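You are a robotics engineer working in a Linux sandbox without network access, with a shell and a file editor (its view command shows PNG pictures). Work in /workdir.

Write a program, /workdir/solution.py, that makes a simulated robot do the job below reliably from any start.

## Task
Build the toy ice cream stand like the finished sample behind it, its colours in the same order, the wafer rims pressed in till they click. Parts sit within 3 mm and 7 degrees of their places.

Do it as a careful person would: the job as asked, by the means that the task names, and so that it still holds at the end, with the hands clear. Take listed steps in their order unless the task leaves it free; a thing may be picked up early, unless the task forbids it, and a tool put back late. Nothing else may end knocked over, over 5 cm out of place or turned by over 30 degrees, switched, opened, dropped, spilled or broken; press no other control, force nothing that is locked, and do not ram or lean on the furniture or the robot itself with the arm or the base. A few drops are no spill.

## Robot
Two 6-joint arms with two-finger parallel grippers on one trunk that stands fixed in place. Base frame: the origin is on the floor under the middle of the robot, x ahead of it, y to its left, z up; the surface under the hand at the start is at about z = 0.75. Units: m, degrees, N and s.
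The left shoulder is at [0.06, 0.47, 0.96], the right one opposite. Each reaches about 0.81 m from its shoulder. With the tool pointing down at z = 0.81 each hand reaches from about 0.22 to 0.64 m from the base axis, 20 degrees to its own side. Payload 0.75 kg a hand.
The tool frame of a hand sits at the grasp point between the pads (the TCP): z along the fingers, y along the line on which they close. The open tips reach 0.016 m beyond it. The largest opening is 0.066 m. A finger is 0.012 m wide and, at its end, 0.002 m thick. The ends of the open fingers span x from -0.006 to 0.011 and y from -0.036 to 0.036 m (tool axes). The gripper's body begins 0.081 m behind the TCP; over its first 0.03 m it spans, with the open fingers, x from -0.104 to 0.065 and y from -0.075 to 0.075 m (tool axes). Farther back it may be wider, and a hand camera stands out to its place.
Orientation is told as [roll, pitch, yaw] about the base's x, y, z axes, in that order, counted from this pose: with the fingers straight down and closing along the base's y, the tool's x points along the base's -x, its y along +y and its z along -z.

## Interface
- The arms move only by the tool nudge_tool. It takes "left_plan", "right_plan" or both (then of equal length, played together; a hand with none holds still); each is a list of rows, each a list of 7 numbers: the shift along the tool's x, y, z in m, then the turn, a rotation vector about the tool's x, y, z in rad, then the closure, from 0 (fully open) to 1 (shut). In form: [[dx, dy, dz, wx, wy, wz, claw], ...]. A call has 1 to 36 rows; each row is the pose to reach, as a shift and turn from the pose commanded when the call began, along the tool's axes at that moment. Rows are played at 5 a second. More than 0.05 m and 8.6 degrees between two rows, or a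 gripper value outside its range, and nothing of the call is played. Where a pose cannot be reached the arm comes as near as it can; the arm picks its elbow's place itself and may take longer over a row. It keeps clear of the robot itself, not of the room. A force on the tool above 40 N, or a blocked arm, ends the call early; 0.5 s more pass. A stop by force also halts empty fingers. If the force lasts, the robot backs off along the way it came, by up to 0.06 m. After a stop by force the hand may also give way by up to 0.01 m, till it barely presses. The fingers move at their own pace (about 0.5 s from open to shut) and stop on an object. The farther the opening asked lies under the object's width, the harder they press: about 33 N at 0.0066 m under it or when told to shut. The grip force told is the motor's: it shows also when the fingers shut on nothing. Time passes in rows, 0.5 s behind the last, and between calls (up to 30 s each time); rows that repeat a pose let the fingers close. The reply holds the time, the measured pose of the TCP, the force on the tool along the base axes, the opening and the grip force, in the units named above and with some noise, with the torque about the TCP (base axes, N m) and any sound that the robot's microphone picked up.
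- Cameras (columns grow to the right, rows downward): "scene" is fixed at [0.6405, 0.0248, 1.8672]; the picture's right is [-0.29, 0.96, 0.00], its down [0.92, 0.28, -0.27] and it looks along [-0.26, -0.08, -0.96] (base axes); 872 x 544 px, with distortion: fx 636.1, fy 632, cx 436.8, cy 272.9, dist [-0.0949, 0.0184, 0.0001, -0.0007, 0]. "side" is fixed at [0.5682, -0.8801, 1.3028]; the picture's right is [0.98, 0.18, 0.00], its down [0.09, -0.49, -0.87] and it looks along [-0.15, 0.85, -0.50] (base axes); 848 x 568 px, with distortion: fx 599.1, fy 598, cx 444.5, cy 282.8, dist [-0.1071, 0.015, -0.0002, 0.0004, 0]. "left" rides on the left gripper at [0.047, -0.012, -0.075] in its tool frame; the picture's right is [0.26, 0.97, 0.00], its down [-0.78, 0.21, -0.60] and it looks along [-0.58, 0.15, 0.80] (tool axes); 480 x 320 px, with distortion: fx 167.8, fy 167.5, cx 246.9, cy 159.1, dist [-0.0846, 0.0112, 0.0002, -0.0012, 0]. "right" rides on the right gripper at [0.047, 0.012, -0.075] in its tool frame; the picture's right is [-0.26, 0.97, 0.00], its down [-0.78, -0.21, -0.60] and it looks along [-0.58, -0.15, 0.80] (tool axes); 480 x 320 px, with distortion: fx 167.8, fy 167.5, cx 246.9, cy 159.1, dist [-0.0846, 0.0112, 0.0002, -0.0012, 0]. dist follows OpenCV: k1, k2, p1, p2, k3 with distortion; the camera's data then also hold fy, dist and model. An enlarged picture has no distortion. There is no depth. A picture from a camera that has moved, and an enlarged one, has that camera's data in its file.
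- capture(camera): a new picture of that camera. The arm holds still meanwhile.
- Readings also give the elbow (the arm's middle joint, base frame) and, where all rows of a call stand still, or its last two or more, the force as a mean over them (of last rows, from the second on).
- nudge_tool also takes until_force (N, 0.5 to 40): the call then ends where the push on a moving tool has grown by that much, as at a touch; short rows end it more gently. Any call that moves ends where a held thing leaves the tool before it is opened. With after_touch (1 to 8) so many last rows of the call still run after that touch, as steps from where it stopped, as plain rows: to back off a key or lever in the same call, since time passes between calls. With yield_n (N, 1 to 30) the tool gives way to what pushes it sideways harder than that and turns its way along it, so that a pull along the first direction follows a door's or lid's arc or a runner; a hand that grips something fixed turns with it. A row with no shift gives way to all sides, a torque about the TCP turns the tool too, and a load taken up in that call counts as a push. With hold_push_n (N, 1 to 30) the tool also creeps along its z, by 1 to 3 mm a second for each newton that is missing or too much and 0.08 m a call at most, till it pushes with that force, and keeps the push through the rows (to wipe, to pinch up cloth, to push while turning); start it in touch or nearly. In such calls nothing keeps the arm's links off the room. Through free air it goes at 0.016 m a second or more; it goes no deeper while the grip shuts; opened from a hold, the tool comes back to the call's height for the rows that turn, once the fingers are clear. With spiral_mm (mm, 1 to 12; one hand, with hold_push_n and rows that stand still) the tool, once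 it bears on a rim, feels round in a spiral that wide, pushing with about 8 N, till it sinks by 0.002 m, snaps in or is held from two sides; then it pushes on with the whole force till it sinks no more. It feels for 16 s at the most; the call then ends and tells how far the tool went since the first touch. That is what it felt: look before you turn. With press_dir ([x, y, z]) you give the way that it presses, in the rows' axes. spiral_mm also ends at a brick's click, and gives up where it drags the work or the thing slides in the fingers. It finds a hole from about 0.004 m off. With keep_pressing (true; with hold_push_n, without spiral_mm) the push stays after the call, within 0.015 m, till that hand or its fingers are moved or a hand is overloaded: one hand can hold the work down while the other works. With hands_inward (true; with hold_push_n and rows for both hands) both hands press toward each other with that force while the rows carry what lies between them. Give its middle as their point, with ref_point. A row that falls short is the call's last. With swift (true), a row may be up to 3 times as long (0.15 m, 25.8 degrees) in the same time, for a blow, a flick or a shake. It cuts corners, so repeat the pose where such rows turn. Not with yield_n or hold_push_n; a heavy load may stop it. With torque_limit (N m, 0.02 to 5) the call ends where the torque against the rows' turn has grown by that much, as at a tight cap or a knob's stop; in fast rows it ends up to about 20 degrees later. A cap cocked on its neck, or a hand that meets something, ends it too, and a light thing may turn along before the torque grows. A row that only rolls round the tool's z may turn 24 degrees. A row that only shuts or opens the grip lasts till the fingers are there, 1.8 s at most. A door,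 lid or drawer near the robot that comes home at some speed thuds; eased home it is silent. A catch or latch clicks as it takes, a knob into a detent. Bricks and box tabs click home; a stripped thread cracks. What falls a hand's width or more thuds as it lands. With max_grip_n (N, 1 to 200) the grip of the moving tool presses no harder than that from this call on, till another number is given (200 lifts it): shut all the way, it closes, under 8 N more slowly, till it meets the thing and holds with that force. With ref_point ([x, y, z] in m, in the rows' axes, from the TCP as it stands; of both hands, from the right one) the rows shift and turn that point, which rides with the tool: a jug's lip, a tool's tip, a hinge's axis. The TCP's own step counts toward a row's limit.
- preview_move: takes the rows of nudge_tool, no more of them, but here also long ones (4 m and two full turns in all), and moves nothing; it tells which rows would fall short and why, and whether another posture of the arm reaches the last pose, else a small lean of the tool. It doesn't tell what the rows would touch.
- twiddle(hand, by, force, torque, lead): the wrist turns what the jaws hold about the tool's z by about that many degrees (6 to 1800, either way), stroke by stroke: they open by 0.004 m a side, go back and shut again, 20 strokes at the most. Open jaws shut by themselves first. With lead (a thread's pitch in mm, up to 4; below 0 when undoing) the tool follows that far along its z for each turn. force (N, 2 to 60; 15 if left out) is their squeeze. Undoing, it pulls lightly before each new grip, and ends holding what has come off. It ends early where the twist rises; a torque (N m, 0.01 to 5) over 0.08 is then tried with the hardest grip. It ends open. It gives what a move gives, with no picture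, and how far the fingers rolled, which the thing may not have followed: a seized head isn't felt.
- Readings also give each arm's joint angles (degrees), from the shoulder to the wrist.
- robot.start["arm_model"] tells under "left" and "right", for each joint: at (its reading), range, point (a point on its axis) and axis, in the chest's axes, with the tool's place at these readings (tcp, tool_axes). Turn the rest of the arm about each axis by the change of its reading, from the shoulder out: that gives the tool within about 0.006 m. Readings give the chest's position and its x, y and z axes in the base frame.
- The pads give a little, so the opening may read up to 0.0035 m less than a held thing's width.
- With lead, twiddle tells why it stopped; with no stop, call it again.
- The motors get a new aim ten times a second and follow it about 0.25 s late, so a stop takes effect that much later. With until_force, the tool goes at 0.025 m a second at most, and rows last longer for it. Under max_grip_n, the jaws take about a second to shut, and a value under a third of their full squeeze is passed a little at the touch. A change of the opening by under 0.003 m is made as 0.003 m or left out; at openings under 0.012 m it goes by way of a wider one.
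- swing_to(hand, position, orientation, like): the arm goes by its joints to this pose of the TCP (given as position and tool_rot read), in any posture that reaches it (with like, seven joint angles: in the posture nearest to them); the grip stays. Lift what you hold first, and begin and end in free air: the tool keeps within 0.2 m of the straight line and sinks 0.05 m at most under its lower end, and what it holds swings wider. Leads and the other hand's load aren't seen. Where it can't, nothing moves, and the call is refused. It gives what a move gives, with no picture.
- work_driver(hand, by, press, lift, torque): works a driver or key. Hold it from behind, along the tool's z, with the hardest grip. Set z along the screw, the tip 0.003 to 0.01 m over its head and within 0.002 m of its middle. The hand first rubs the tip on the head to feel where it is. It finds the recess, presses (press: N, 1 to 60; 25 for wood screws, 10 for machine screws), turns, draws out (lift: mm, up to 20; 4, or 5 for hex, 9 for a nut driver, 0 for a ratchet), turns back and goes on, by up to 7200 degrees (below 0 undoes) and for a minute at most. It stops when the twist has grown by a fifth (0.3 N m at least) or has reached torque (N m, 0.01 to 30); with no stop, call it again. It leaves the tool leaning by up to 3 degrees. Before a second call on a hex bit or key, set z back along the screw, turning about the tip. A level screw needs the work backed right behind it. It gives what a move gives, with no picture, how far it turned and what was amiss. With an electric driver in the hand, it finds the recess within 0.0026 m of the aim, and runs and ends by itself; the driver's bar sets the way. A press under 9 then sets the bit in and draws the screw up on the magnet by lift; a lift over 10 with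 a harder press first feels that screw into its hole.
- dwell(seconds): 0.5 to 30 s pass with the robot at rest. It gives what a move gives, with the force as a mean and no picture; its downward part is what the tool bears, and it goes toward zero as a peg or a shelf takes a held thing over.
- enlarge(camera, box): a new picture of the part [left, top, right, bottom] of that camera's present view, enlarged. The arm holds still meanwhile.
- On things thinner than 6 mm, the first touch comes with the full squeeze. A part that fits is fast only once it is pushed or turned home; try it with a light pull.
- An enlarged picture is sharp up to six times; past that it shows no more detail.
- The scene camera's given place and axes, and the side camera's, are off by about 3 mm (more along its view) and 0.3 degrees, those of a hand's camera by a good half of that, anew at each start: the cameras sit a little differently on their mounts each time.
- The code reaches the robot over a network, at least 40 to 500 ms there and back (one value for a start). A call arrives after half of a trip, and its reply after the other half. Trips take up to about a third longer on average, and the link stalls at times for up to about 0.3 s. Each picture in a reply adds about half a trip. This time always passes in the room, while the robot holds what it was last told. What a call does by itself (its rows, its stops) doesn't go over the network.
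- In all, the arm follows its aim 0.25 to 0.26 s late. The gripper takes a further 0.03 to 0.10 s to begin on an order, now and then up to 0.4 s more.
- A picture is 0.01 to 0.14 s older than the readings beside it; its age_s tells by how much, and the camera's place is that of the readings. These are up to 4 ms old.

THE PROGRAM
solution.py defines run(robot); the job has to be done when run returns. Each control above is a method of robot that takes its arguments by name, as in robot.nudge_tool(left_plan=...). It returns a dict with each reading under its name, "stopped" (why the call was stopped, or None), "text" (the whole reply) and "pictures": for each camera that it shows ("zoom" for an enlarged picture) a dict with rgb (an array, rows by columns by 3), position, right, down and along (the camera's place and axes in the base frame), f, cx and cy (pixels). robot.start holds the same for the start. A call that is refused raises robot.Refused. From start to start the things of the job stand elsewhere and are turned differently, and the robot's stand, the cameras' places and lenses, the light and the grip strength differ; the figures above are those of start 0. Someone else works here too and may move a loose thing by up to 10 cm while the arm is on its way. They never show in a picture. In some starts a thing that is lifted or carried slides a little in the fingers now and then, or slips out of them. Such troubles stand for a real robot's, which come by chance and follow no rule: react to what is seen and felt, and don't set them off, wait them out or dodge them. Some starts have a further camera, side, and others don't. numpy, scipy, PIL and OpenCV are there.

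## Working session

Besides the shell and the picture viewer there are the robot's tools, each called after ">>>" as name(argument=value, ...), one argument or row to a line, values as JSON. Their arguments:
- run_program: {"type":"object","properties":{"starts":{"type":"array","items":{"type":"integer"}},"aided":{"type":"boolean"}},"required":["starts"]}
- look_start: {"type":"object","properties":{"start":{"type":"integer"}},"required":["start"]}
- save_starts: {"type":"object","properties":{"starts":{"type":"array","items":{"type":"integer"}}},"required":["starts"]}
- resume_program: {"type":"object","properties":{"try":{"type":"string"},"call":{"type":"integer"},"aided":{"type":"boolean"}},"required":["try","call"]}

Start 0 reads:
clock: 0.0
left_position: [0.2691, 0.1085, 1.0658]
left_tool_rot: [1.1, 0.6, -0.2]
left_contact_force: [0.3, -0.1, 0.4]
left_wrist_torque: [0.02, 0.02, -0.01]
left_finger_gap: 0.066
left_grip_force: 0.1
left_joint angles: [60.0, 12.5, 0.0, 72.6, 0.0, 96.1, 59.7]
left_elbow: [0.1218, 0.363, 1.2398]
right_position: [0.2692, -0.1049, 1.0785]
right_tool_rot: [-1.1, 0.7, 0.2]
right_contact_force: [0.1, 0.5, 0.4]
right_wrist_torque: [-0.02, 0.0, 0.04]
right_finger_gap: 0.066
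right_grip_force: 0.1
right_joint angles: [60.1, 13.5, 0.0, 68.8, 0.1, 99.0, 59.9]
right_elbow: [0.124, -0.3589, 1.238]
chest position: [-0.0, -0.0002, 0.9599]
chest axes: [[1.0, 0.0, 0.0], [0.0, 1.0, 0.0], [0.0, 0.0, 1.0]]
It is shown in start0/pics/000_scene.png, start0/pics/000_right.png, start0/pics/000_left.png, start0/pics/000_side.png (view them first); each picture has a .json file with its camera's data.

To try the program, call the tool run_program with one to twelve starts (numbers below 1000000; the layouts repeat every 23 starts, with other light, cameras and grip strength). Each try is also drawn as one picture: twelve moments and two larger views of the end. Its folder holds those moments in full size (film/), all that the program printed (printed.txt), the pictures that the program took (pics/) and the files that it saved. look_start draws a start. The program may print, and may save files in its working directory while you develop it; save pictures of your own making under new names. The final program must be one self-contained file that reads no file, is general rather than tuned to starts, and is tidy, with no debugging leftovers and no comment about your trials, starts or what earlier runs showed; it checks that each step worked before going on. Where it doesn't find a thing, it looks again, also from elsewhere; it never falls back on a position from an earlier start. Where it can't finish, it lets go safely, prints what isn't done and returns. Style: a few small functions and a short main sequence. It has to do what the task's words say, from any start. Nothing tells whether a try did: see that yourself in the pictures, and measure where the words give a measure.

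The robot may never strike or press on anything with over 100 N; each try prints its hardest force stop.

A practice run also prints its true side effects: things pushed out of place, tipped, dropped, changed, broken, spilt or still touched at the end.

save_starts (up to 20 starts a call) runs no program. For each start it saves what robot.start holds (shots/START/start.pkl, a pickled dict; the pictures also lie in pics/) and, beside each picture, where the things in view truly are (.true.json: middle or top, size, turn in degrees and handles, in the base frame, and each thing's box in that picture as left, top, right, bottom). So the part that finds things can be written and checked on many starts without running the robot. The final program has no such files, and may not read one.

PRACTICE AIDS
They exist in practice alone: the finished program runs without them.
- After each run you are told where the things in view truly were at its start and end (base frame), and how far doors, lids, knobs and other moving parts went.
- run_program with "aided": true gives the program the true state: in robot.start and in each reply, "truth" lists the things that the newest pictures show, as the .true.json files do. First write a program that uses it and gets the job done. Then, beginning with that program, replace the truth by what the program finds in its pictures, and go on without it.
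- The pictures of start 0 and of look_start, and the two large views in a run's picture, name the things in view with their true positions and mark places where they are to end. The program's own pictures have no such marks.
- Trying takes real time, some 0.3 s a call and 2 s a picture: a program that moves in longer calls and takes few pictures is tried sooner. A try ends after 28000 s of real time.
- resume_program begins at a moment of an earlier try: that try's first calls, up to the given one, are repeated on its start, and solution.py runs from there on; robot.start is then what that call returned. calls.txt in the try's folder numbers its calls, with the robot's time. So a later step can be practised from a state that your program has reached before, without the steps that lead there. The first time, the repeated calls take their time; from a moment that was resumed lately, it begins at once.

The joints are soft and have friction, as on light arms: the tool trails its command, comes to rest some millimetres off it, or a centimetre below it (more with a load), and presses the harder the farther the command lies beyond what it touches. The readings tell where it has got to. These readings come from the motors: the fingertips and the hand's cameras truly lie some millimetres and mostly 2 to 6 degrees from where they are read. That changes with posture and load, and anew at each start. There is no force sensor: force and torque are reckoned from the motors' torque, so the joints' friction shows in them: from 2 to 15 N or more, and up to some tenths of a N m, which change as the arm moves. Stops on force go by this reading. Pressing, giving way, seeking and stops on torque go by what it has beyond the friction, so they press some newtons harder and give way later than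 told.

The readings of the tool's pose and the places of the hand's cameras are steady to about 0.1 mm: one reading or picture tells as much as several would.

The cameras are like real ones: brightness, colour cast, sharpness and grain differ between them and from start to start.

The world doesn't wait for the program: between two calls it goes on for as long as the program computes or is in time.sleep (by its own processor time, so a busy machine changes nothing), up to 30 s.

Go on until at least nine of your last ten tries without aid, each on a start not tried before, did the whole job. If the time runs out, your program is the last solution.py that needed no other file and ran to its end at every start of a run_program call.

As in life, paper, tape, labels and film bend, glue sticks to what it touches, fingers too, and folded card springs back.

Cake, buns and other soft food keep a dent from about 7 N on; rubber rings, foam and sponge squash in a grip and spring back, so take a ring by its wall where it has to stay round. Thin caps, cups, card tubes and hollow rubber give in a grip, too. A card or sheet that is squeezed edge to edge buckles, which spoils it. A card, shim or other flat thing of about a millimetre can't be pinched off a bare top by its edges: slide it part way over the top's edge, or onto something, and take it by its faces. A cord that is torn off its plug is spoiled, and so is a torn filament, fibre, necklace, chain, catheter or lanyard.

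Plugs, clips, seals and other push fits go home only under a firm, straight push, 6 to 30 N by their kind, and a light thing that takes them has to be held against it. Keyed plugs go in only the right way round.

```bash
cd /workdir; ls -laR . | head -50; cat start0/pics/*.json; nproc; python3 -c "import cv2, scipy, numpy; print(cv2.__version__, scipy.__version__, numpy.__version__)"
```

```text
.:
total 16
drwxr-xr-x  4 agent agent 4096 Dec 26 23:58 .
drwxr-xr-x 22 root  root  4096 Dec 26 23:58 ..
drwxr-xr-x  2 agent agent 4096 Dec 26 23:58 pics
drwxr-xr-x  3 agent agent 4096 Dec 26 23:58 start0

./pics:
total 8
drwxr-xr-x 2 agent agent 4096 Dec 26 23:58 .
drwxr-xr-x 4 agent agent 4096 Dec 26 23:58 ..

./start0:
total 12
drwxr-xr-x 3 agent agent 4096 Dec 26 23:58 .
drwxr-xr-x 4 agent agent 4096 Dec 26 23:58 ..
drwxr-xr-x 2 agent agent 4096 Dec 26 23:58 pics

./start0/pics:
total 1736
drwxr-xr-x 2 agent agent   4096 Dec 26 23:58 .
drwxr-xr-x 3 agent agent   4096 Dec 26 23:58 ..
-rw-r--r-- 1 agent agent    276 Jan  1  1970 000_left.json
-rw-r--r-- 1 agent agent 249461 Jan  1  1970 000_left.png
-rw-r--r-- 1 agent agent    279 Jan  1  1970 000_right.json
-rw-r--r-- 1 agent agent 250979 Jan  1  1970 000_right.png
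-rw-r--r-- 1 agent agent    277 Jan  1  1970 000_scene.json
-rw-r--r-- 1 agent agent 592466 Jan  1  1970 000_scene.png
-rw-r--r-- 1 agent agent    275 Jan  1  1970 000_side.json
-rw-r--r-- 1 agent agent 654410 Jan  1  1970 000_side.png
{"position": [0.2231, 0.0943, 1.141], "right": [-0.2515, 0.9676, 0.0222], "down": [0.7831, 0.1899, 0.5922], "along": [0.5688, 0.1663, -0.8055], "f": 167.8, "cx": 246.9, "cy": 159.1, "fy": 167.5, "dist": [-0.0846, 0.0112, 0.0002, -0.0012, 0], "model": "radial", "age_s": 0.041}{"position": [0.2222, -0.0916, 1.1545], "right": [0.2523, 0.9675, -0.0202], "down": [0.7838, -0.1921, 0.5905], "along": [0.5675, -0.1649, -0.8067], "f": 167.8, "cx": 246.9, "cy": 159.1, "fy": 167.5, "dist": [-0.0846, 0.0112, 0.0002, -0.0012, 0], "model": "radial", "age_s": 0.04}{"position": [0.6405, 0.0248, 1.8672], "right": [-0.2926, 0.9562, 0.0], "down": [0.9201, 0.2816, -0.2722], "along": [-0.2603, -0.0797, -0.9622], "f": 636.1, "cx": 436.8, "cy": 272.9, "fy": 632.0, "dist": [-0.0949, 0.0184, 0.0001, -0.0007, 0], "model": "radial", "age_s": 0.038}{"position": [0.5682, -0.8801, 1.3028], "right": [0.9843, 0.1763, 0.0], "down": [0.0873, -0.4878, -0.8686], "along": [-0.1531, 0.855, -0.4956], "f": 599.1, "cx": 444.5, "cy": 282.8, "fy": 598.0, "dist": [-0.1071, 0.015, -0.0002, 0.0004, 0], "model": "radial", "age_s": 0.036}2
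4.12.0 1.16.1 2.3.5
```

View /workdir/start0/pics/000_scene.png

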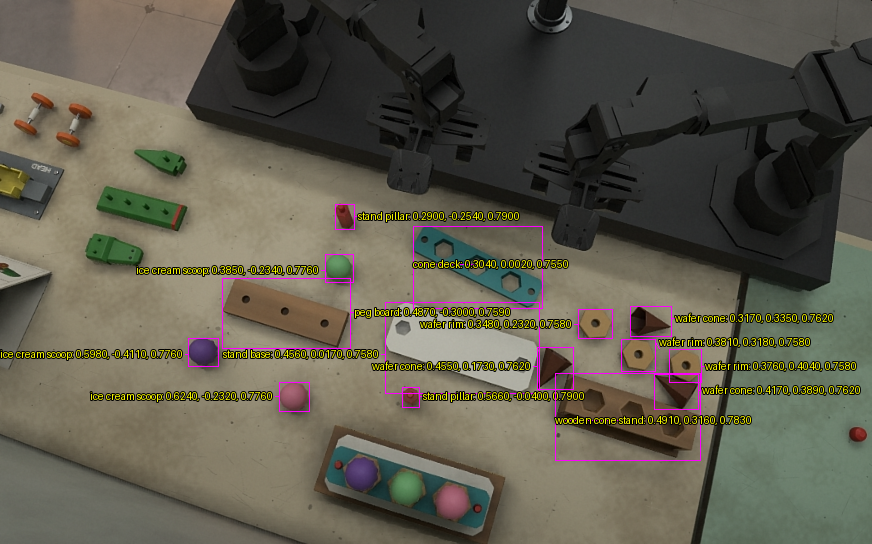

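View /workdir/start0/pics/000_side.png

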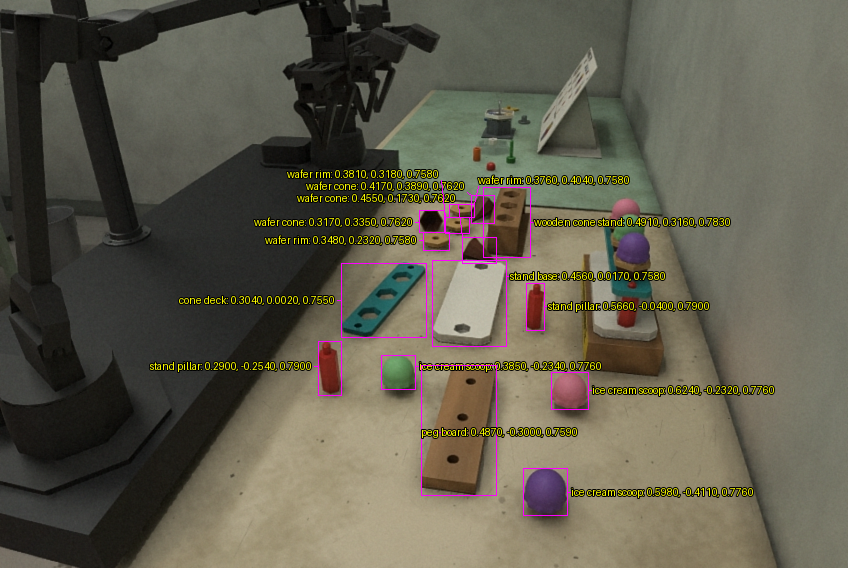

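View /workdir/start0/pics/000_left.png

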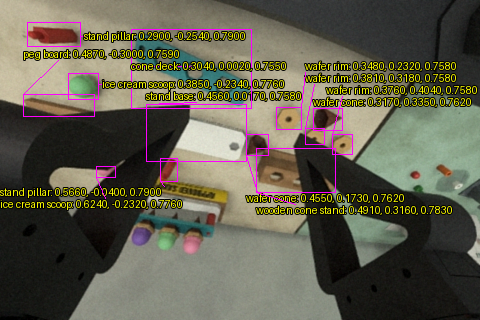

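View /workdir/start0/pics/000_right.png

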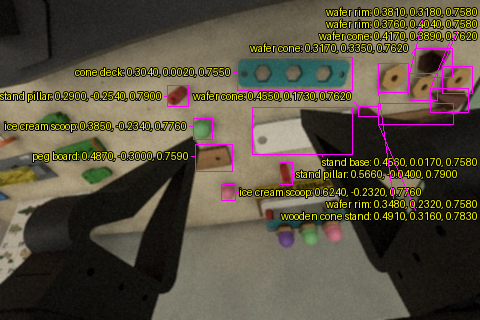

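>>> save_starts(
  starts=[0,1,2,3,4,5,6,7,8,9,10,11,12,13,14,15,16,17,18,19],
)

```text
shots/0: start.pkl, pics/000_scene.true.json, pics/000_right.true.json, pics/000_left.true.json, pics/000_side.true.json
shots/1: start.pkl, pics/000_scene.true.json, pics/000_right.true.json, pics/000_left.true.json, pics/000_side.true.json
shots/2: start.pkl, pics/000_scene.true.json, pics/000_right.true.json, pics/000_left.true.json, pics/000_side.true.json
shots/3: start.pkl, pics/000_scene.true.json, pics/000_right.true.json, pics/000_left.true.json, pics/000_side.true.json
shots/4: start.pkl, pics/000_scene.true.json, pics/000_right.true.json, pics/000_left.true.json, pics/000_side.true.json
shots/5: start.pkl, pics/000_scene.true.json, pics/000_right.true.json, pics/000_left.true.json, pics/000_side.true.json
shots/6: start.pkl, pics/000_scene.true.json, pics/000_right.true.json, pics/000_left.true.json, pics/000_side.true.json
shots/7: start.pkl, pics/000_scene.true.json, pics/000_right.true.json, pics/000_left.true.json, pics/000_side.true.json
shots/8: start.pkl, pics/000_scene.true.json, pics/000_right.true.json, pics/000_left.true.json, pics/000_side.true.json
shots/9: start.pkl, pics/000_scene.true.json, pics/000_right.true.json, pics/000_left.true.json, pics/000_side.true.json
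shots/10: start.pkl, pics/000_scene.true.json, pics/000_right.true.json, pics/000_left.true.json, pics/000_side.true.json
shots/11: start.pkl, pics/000_scene.true.json, pics/000_right.true.json, pics/000_left.true.json, pics/000_side.true.json
shots/12: start.pkl, pics/000_scene.true.json, pics/000_right.true.json, pics/000_left.true.json, pics/000_side.true.json
shots/13: start.pkl, pics/000_scene.true.json, pics/000_right.true.json, pics/000_left.true.json, pics/000_side.true.json
shots/14: start.pkl, pics/000_scene.true.json, pics/000_right.true.json, pics/000_left.true.json, pics/000_side.true.json
shots/15: start.pkl, pics/000_scene.true.json, pics/000_right.true.json, pics/000_left.true.json, pics/000_side.true.json
shots/16: start.pkl, pics/000_scene.true.json, pics/000_right.true.json, pics/000_left.true.json, pics/000_side.true.json
shots/17: start.pkl, pics/000_scene.true.json, pics/000_right.true.json, pics/000_left.true.json, pics/000_side.true.json
shots/18: start.pkl, pics/000_scene.true.json, pics/000_right.true.json, pics/000_left.true.json, pics/000_side.true.json
shots/19: start.pkl, pics/000_scene.true.json, pics/000_right.true.json, pics/000_left.true.json, pics/000_side.true.json
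```

>>> look_start(
  start=1,
)

```text
clock: 0.0
left_position: [0.4163, 0.2841, 1.0037]
left_tool_rot: [0.7, 1.1, -0.1]
left_contact_force: [0.5, -0.1, 1.1]
left_wrist_torque: [-0.01, -0.05, 0.0]
left_finger_gap: 0.066
left_grip_force: 0.0
left_joint angles: [27.6, 9.8, 0.0, 88.3, -0.1, 83.2, 27.4]
left_elbow: [0.157, 0.419, 1.2459]
right_position: [0.345, -0.0704, 1.0086]
right_tool_rot: [-1.1, 0.7, 0.3]
right_contact_force: [0.5, -0.7, 0.6]
right_wrist_torque: [0.02, 0.01, 0.0]
right_finger_gap: 0.066
right_grip_force: 0.2
right_joint angles: [54.5, 28.6, 0.0, 58.9, 0.0, 93.9, 54.1]
right_elbow: [0.174, -0.3109, 1.195]
chest position: [0.0001, 0.0001, 0.96]
chest axes: [[1.0, 0.0, 0.0], [0.0, 1.0, 0.0], [0.0, 0.0, 1.0]]
pictures: runs/002_start1/pics/000_scene.png, runs/002_start1/pics/000_right.png, runs/002_start1/pics/000_left.png, runs/002_start1/pics/000_side.png
```

```bash
cd /workdir; cat shots/0/pics/000_scene.true.json; echo; ls shots/*/pics | head -30; python3 -c "
import pickle
d=pickle.load(open('shots/0/start.pkl','rb'))
for k,v in d.items():
    if k=='pictures':
        for c,p in v.items(): print(c,{a:(b if a!='rgb' else b.shape) for a,b in p.items()})
    else: print(k,repr(v))
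"; for i in $(seq 0 19); do ls shots/$i/pics | grep -c png; done
```

```text
{"time_s": 0.0, "things": [{"name": "stand base", "centre": [0.456, 0.017, 0.758], "size": [0.26, 0.092, 0.016], "yaw": -91.0, "tilt": 0, "foot_top_z": [0.75, 0.766], "box": [385, 302, 539, 393]}, {"name": "cone deck", "centre": [0.304, 0.002, 0.755], "size": [0.244, 0.056, 0.01], "yaw": -100.0, "tilt": 0, "foot_top_z": [0.75, 0.76], "box": [413, 226, 542, 308]}, {"name": "stand pillar", "centre": [0.29, -0.254, 0.79], "size": [0.028, 0.024, 0.08], "yaw": -143.0, "tilt": 0, "foot_top_z": [0.75, 0.83], "box": [335, 204, 354, 229]}, {"name": "stand pillar", "centre": [0.566, -0.04, 0.79], "size": [0.028, 0.024, 0.08], "yaw": 23.0, "tilt": 0, "foot_top_z": [0.75, 0.83], "box": [402, 387, 419, 407]}, {"name": "wafer cone", "centre": [0.455, 0.173, 0.762], "size": [0.055, 0.048, 0.07], "yaw": -136.0, "tilt": 72, "foot_top_z": [0.717, 0.807], "box": [537, 347, 573, 389]}, {"name": "ice cream scoop", "centre": [0.624, -0.232, 0.776], "size": [0.047, 0.047, 0.052], "yaw": 83.0, "tilt": 0, "foot_top_z": [0.75, 0.801], "box": [279, 382, 309, 411]}, {"name": "wafer cone", "centre": [0.317, 0.335, 0.762], "size": [0.055, 0.048, 0.07], "yaw": -141.0, "tilt": 72, "foot_top_z": [0.717, 0.807], "box": [630, 306, 671, 336]}, {"name": "ice cream scoop", "centre": [0.385, -0.234, 0.776], "size": [0.047, 0.047, 0.052], "yaw": 8.0, "tilt": 0, "foot_top_z": [0.75, 0.801], "box": [325, 254, 353, 282]}, {"name": "wafer cone", "centre": [0.417, 0.389, 0.762], "size": [0.055, 0.048, 0.07], "yaw": -21.0, "tilt": 72, "foot_top_z": [0.728, 0.796], "box": [654, 374, 698, 409]}, {"name": "ice cream scoop", "centre": [0.598, -0.411, 0.776], "size": [0.047, 0.047, 0.052], "yaw": -85.0, "tilt": 0, "foot_top_z": [0.75, 0.801], "box":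 [188, 338, 218, 366]}, {"name": "wafer rim", "centre": [0.376, 0.404, 0.758], "size": [0.059, 0.051, 0.017], "yaw": -98.0, "tilt": 0, "foot_top_z": [0.75, 0.767], "box": [669, 349, 701, 382]}, {"name": "wafer rim", "centre": [0.381, 0.318, 0.758], "size": [0.059, 0.051, 0.017], "yaw": -85.0, "tilt": 0, "foot_top_z": [0.75, 0.767], "box": [621, 339, 655, 371]}, {"name": "wafer rim", "centre": [0.348, 0.232, 0.758], "size": [0.059, 0.051, 0.017], "yaw": -69.0, "tilt": 0, "foot_top_z": [0.75, 0.767], "box": [578, 309, 612, 338]}, {"name": "wooden cone stand", "centre": [0.491, 0.316, 0.783], "size": [0.216, 0.084, 0.066], "yaw": -91.0, "tilt": 0, "foot_top_z": [0.75, 0.816], "box": [555, 373, 700, 460]}, {"name": "peg board", "centre": [0.487, -0.3, 0.759], "size": [0.216, 0.064, 0.019], "yaw": -90.0, "tilt": 0, "foot_top_z": [0.75, 0.769], "box": [222, 278, 350, 348]}]}
shots/0/pics:
000_left.json
000_left.png
000_left.true.json
000_right.json
000_right.png
000_right.true.json
000_scene.json
000_scene.png
000_scene.true.json
000_side.json
000_side.png
000_side.true.json

shots/1/pics:
000_left.json
000_left.png
000_left.true.json
000_right.json
000_right.png
000_right.true.json
000_scene.json
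000_scene.png
000_scene.true.json
000_side.json
000_side.png
000_side.true.json

shots/10/pics:
000_left.json
stopped None
text 'clock: 0.0\nleft_position: [0.2691, 0.1085, 1.0658]\nleft_tool_rot: [1.1, 0.6, -0.2]\nleft_contact_force: [0.3, -0.1, 0.4]\nleft_wrist_torque: [0.02, 0.02, -0.01]\nleft_finger_gap: 0.066\nleft_grip_force: 0.1\nleft_joint angles: [60.0, 12.5, 0.0, 72.6, 0.0, 96.1, 59.7]\nleft_elbow: [0.1218, 0.363, 1.2398]\nright_position: [0.2692, -0.1049, 1.0785]\nright_tool_rot: [-1.1, 0.7, 0.2]\nright_contact_force: [0.1, 0.5, 0.4]\nright_wrist_torque: [-0.02, 0.0, 0.04]\nright_finger_gap: 0.066\nright_grip_force: 0.1\nright_joint angles: [60.1, 13.5, 0.0, 68.8, 0.1, 99.0, 59.9]\nright_elbow: [0.124, -0.3589, 1.238]\nchest position: [-0.0, -0.0002, 0.9599]\nchest axes: [[1.0, 0.0, 0.0], [0.0, 1.0, 0.0], [0.0, 0.0, 1.0]]'
clock 0.0
left_position [0.2691, 0.1085, 1.0658]
left_tool_rot [1.1, 0.6, -0.2]
left_contact_force [0.3, -0.1, 0.4]
left_wrist_torque [0.02, 0.02, -0.01]
left_finger_gap 0.066
left_grip_force 0.1
left_joint angles [60.0, 12.5, 0.0, 72.6, 0.0, 96.1, 59.7]
left_elbow [0.1218, 0.363, 1.2398]
right_position [0.2692, -0.1049, 1.0785]
right_tool_rot [-1.1, 0.7, 0.2]
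right_contact_force [0.1, 0.5, 0.4]
right_wrist_torque [-0.02, 0.0, 0.04]
right_finger_gap 0.066
right_grip_force 0.1
right_joint angles [60.1, 13.5, 0.0, 68.8, 0.1, 99.0, 59.9]
right_elbow [0.124, -0.3589, 1.238]
chest position [-0.0, -0.0002, 0.9599]
chest axes [[1.0, 0.0, 0.0], [0.0, 1.0, 0.0], [0.0, 0.0, 1.0]]
scene {'position': array([0.6405, 0.0248, 1.8672]), 'right': array([-0.2926,  0.9562,  0.    ]), 'down': array([ 0.9201,  0.2816, -0.2722]), 'along': array([-0.2603, -0.0797, -0.9622]), 'f': 636.1, 'cx': 436.8, 'cy': 272.9, 'fy': 632.0, 'dist': array([-0.0949,  0.0184,  0.0001, -0.0007,  0.    ]), 'model': 'radial', 'age_s': 0.038, 'rgb': (544, 872, 3)}
right {'position': array([ 0.2222, -0.0916,  1.1545]), 'right': array([ 0.2523,  0.9675, -0.0202]), 'down': array([ 0.7838, -0.1921,  0.5905]), 'along': array([ 0.5675, -0.1649, -0.8067]), 'f': 167.8, 'cx': 246.9, 'cy': 159.1, 'fy': 167.5, 'dist': array([-0.0846,  0.0112,  0.0002, -0.0012,  0.    ]), 'model': 'radial', 'age_s': 0.04, 'rgb': (320, 480, 3)}
left {'position': array([0.2231, 0.0943, 1.141 ]), 'right': array([-0.2515,  0.9676,  0.0222]), 'down': array([0.7831, 0.1899, 0.5922]), 'along': array([ 0.5688,  0.1663, -0.8055]), 'f': 167.8, 'cx': 246.9, 'cy': 159.1, 'fy': 167.5, 'dist': array([-0.0846,  0.0112,  0.0002, -0.0012,  0.    ]), 'model': 'radial', 'age_s': 0.041, 'rgb': (320, 480, 3)}
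side {'position': array([ 0.5682, -0.8801,  1.3028]), 'right': array([0.9843, 0.1763, 0.    ]), 'down': array([ 0.0873, -0.4878, -0.8686]), 'along': array([-0.1531,  0.855 , -0.4956]), 'f': 599.1, 'cx': 444.5, 'cy': 282.8, 'fy': 598.0, 'dist': array([-0.1071,  0.015 , -0.0002,  0.0004,  0.    ]), 'model': 'radial', 'age_s': 0.036, 'rgb': (568, 848, 3)}
arm_model {'left': {'at': [59.98, 12.51, 0.0, 72.63, 0.02, 96.11, 59.7], 'range': [[-175.0, 175.0], [-104.0, 70.0], [0.0, 0.0], [2.0, 178.0], [-175.0, 175.0], [-105.0, 126.0], [-175.0, 175.0]], 'point': [[0.06, 0.47, -0.0481], [0.06, 0.47, 0.0], [0.06, 0.47, 0.0], [0.1216, 0.3634, 0.28], [0.2213, 0.1909, 0.2969], [0.2712, 0.1046, 0.3054], [0.27, 0.1065, 0.2007]], 'axis': [[0.0, 0.0, -1.0], [0.8658, 0.5003, 0.0], [0.0, 0.0, 0.0], [0.8658, 0.5003, 0.0], [-0.4985, 0.8627, -0.0847], [0.8659, 0.5003, -0.0004], [0.0112, -0.0187, 0.9998]], 'slides': [False, False, False, False, False, False, False], 'tcp': [0.269, 0.1083, 0.1057], 'tool_axes': [[-0.9999, 0.0041, 0.0105], [0.0043, 0.9998, 0.0186], [-0.0104, 0.0187, -0.9998]]}, 'right': {'at': [60.12, 13.47, 0.0, 68.79, 0.09, 99.04, 59.87], 'range': [[-175.0, 175.0], [-104.0, 70.0], [0.0, 0.0], [2.0, 178.0], [-175.0, 175.0], [-105.0, 126.0], [-175.0, 175.0]], 'point': [[0.06, -0.47, -0.048], [0.06, -0.47, 0.0], [0.06, -0.47, 0.0], [0.1237, -0.3592, 0.2779], [0.2224, -0.1874, 0.3048], [0.2718, -0.1015, 0.3183], [0.2704, -0.1034, 0.2136]], 'axis': [[0.0, 0.0, 1.0], [-0.8671, 0.4982, 0.0], [0.0, 0.0, 0.0], [-0.8671, 0.4982, 0.0], [0.4937, 0.8592, 0.1347], [-0.8672, 0.498, 0.0016], [-0.0127, -0.0188, -0.9997]], 'slides': [False, False, False, False, False, False, False], 'tcp': [0.2693, -0.1052, 0.1186], 'tool_axes': [[-0.9999, -0.0037, 0.0119], [-0.004, 0.9998, -0.0188], [-0.0119, -0.0188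, -0.9998]]}}
4
4
4
4
4
4
4
4
4
4
4
4
4
4
4
4
4
4
4
4
```

View /workdir/runs/002_start1/pics/000_scene.png

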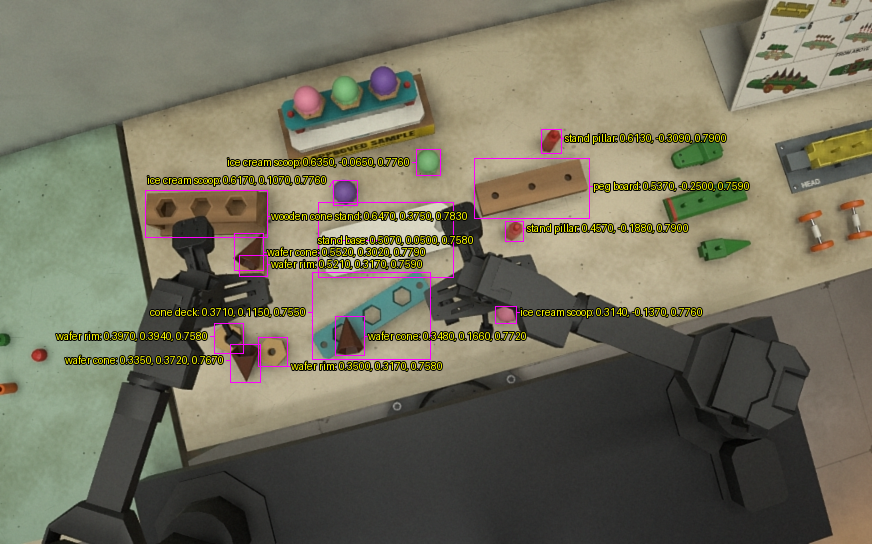

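View /workdir/shots/0/pics/000_scene.png

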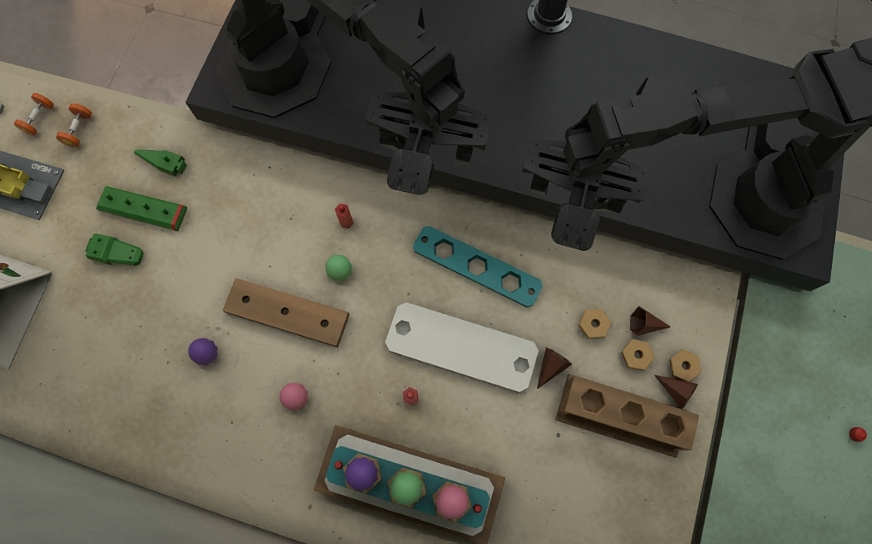

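>>> save_starts(
  starts=[20,21,22,23,24,25,26,27,28,29,30,31,32,33,34,35,36,37,38,39],
)

```text
shots/20: start.pkl, pics/000_scene.true.json, pics/000_right.true.json, pics/000_left.true.json, pics/000_side.true.json
shots/21: start.pkl, pics/000_scene.true.json, pics/000_right.true.json, pics/000_left.true.json, pics/000_side.true.json
shots/22: start.pkl, pics/000_scene.true.json, pics/000_right.true.json, pics/000_left.true.json, pics/000_side.true.json
shots/23: start.pkl, pics/000_scene.true.json, pics/000_right.true.json, pics/000_left.true.json, pics/000_side.true.json
shots/24: start.pkl, pics/000_scene.true.json, pics/000_right.true.json, pics/000_left.true.json, pics/000_side.true.json
shots/25: start.pkl, pics/000_scene.true.json, pics/000_right.true.json, pics/000_left.true.json, pics/000_side.true.json
shots/26: start.pkl, pics/000_scene.true.json, pics/000_right.true.json, pics/000_left.true.json, pics/000_side.true.json
shots/27: start.pkl, pics/000_scene.true.json, pics/000_right.true.json, pics/000_left.true.json, pics/000_side.true.json
shots/28: start.pkl, pics/000_scene.true.json, pics/000_right.true.json, pics/000_left.true.json, pics/000_side.true.json
shots/29: start.pkl, pics/000_scene.true.json, pics/000_right.true.json, pics/000_left.true.json, pics/000_side.true.json
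shots/30: start.pkl, pics/000_scene.true.json, pics/000_right.true.json, pics/000_left.true.json, pics/000_side.true.json
shots/31: start.pkl, pics/000_scene.true.json, pics/000_right.true.json, pics/000_left.true.json, pics/000_side.true.json
shots/32: start.pkl, pics/000_scene.true.json, pics/000_right.true.json, pics/000_left.true.json, pics/000_side.true.json
shots/33: start.pkl, pics/000_scene.true.json, pics/000_right.true.json, pics/000_left.true.json, pics/000_side.true.json
shots/34: start.pkl, pics/000_scene.true.json, pics/000_right.true.json, pics/000_left.true.json, pics/000_side.true.json
shots/35: start.pkl, pics/000_scene.true.json, pics/000_right.true.json, pics/000_left.true.json, pics/000_side.true.json
shots/36: start.pkl, pics/000_scene.true.json, pics/000_right.true.json, pics/000_left.true.json, pics/000_side.true.json
shots/37: start.pkl, pics/000_scene.true.json, pics/000_right.true.json, pics/000_left.true.json, pics/000_side.true.json
shots/38: start.pkl, pics/000_scene.true.json, pics/000_right.true.json, pics/000_left.true.json, pics/000_side.true.json
shots/39: start.pkl, pics/000_scene.true.json, pics/000_right.true.json, pics/000_left.true.json, pics/000_side.true.json
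```

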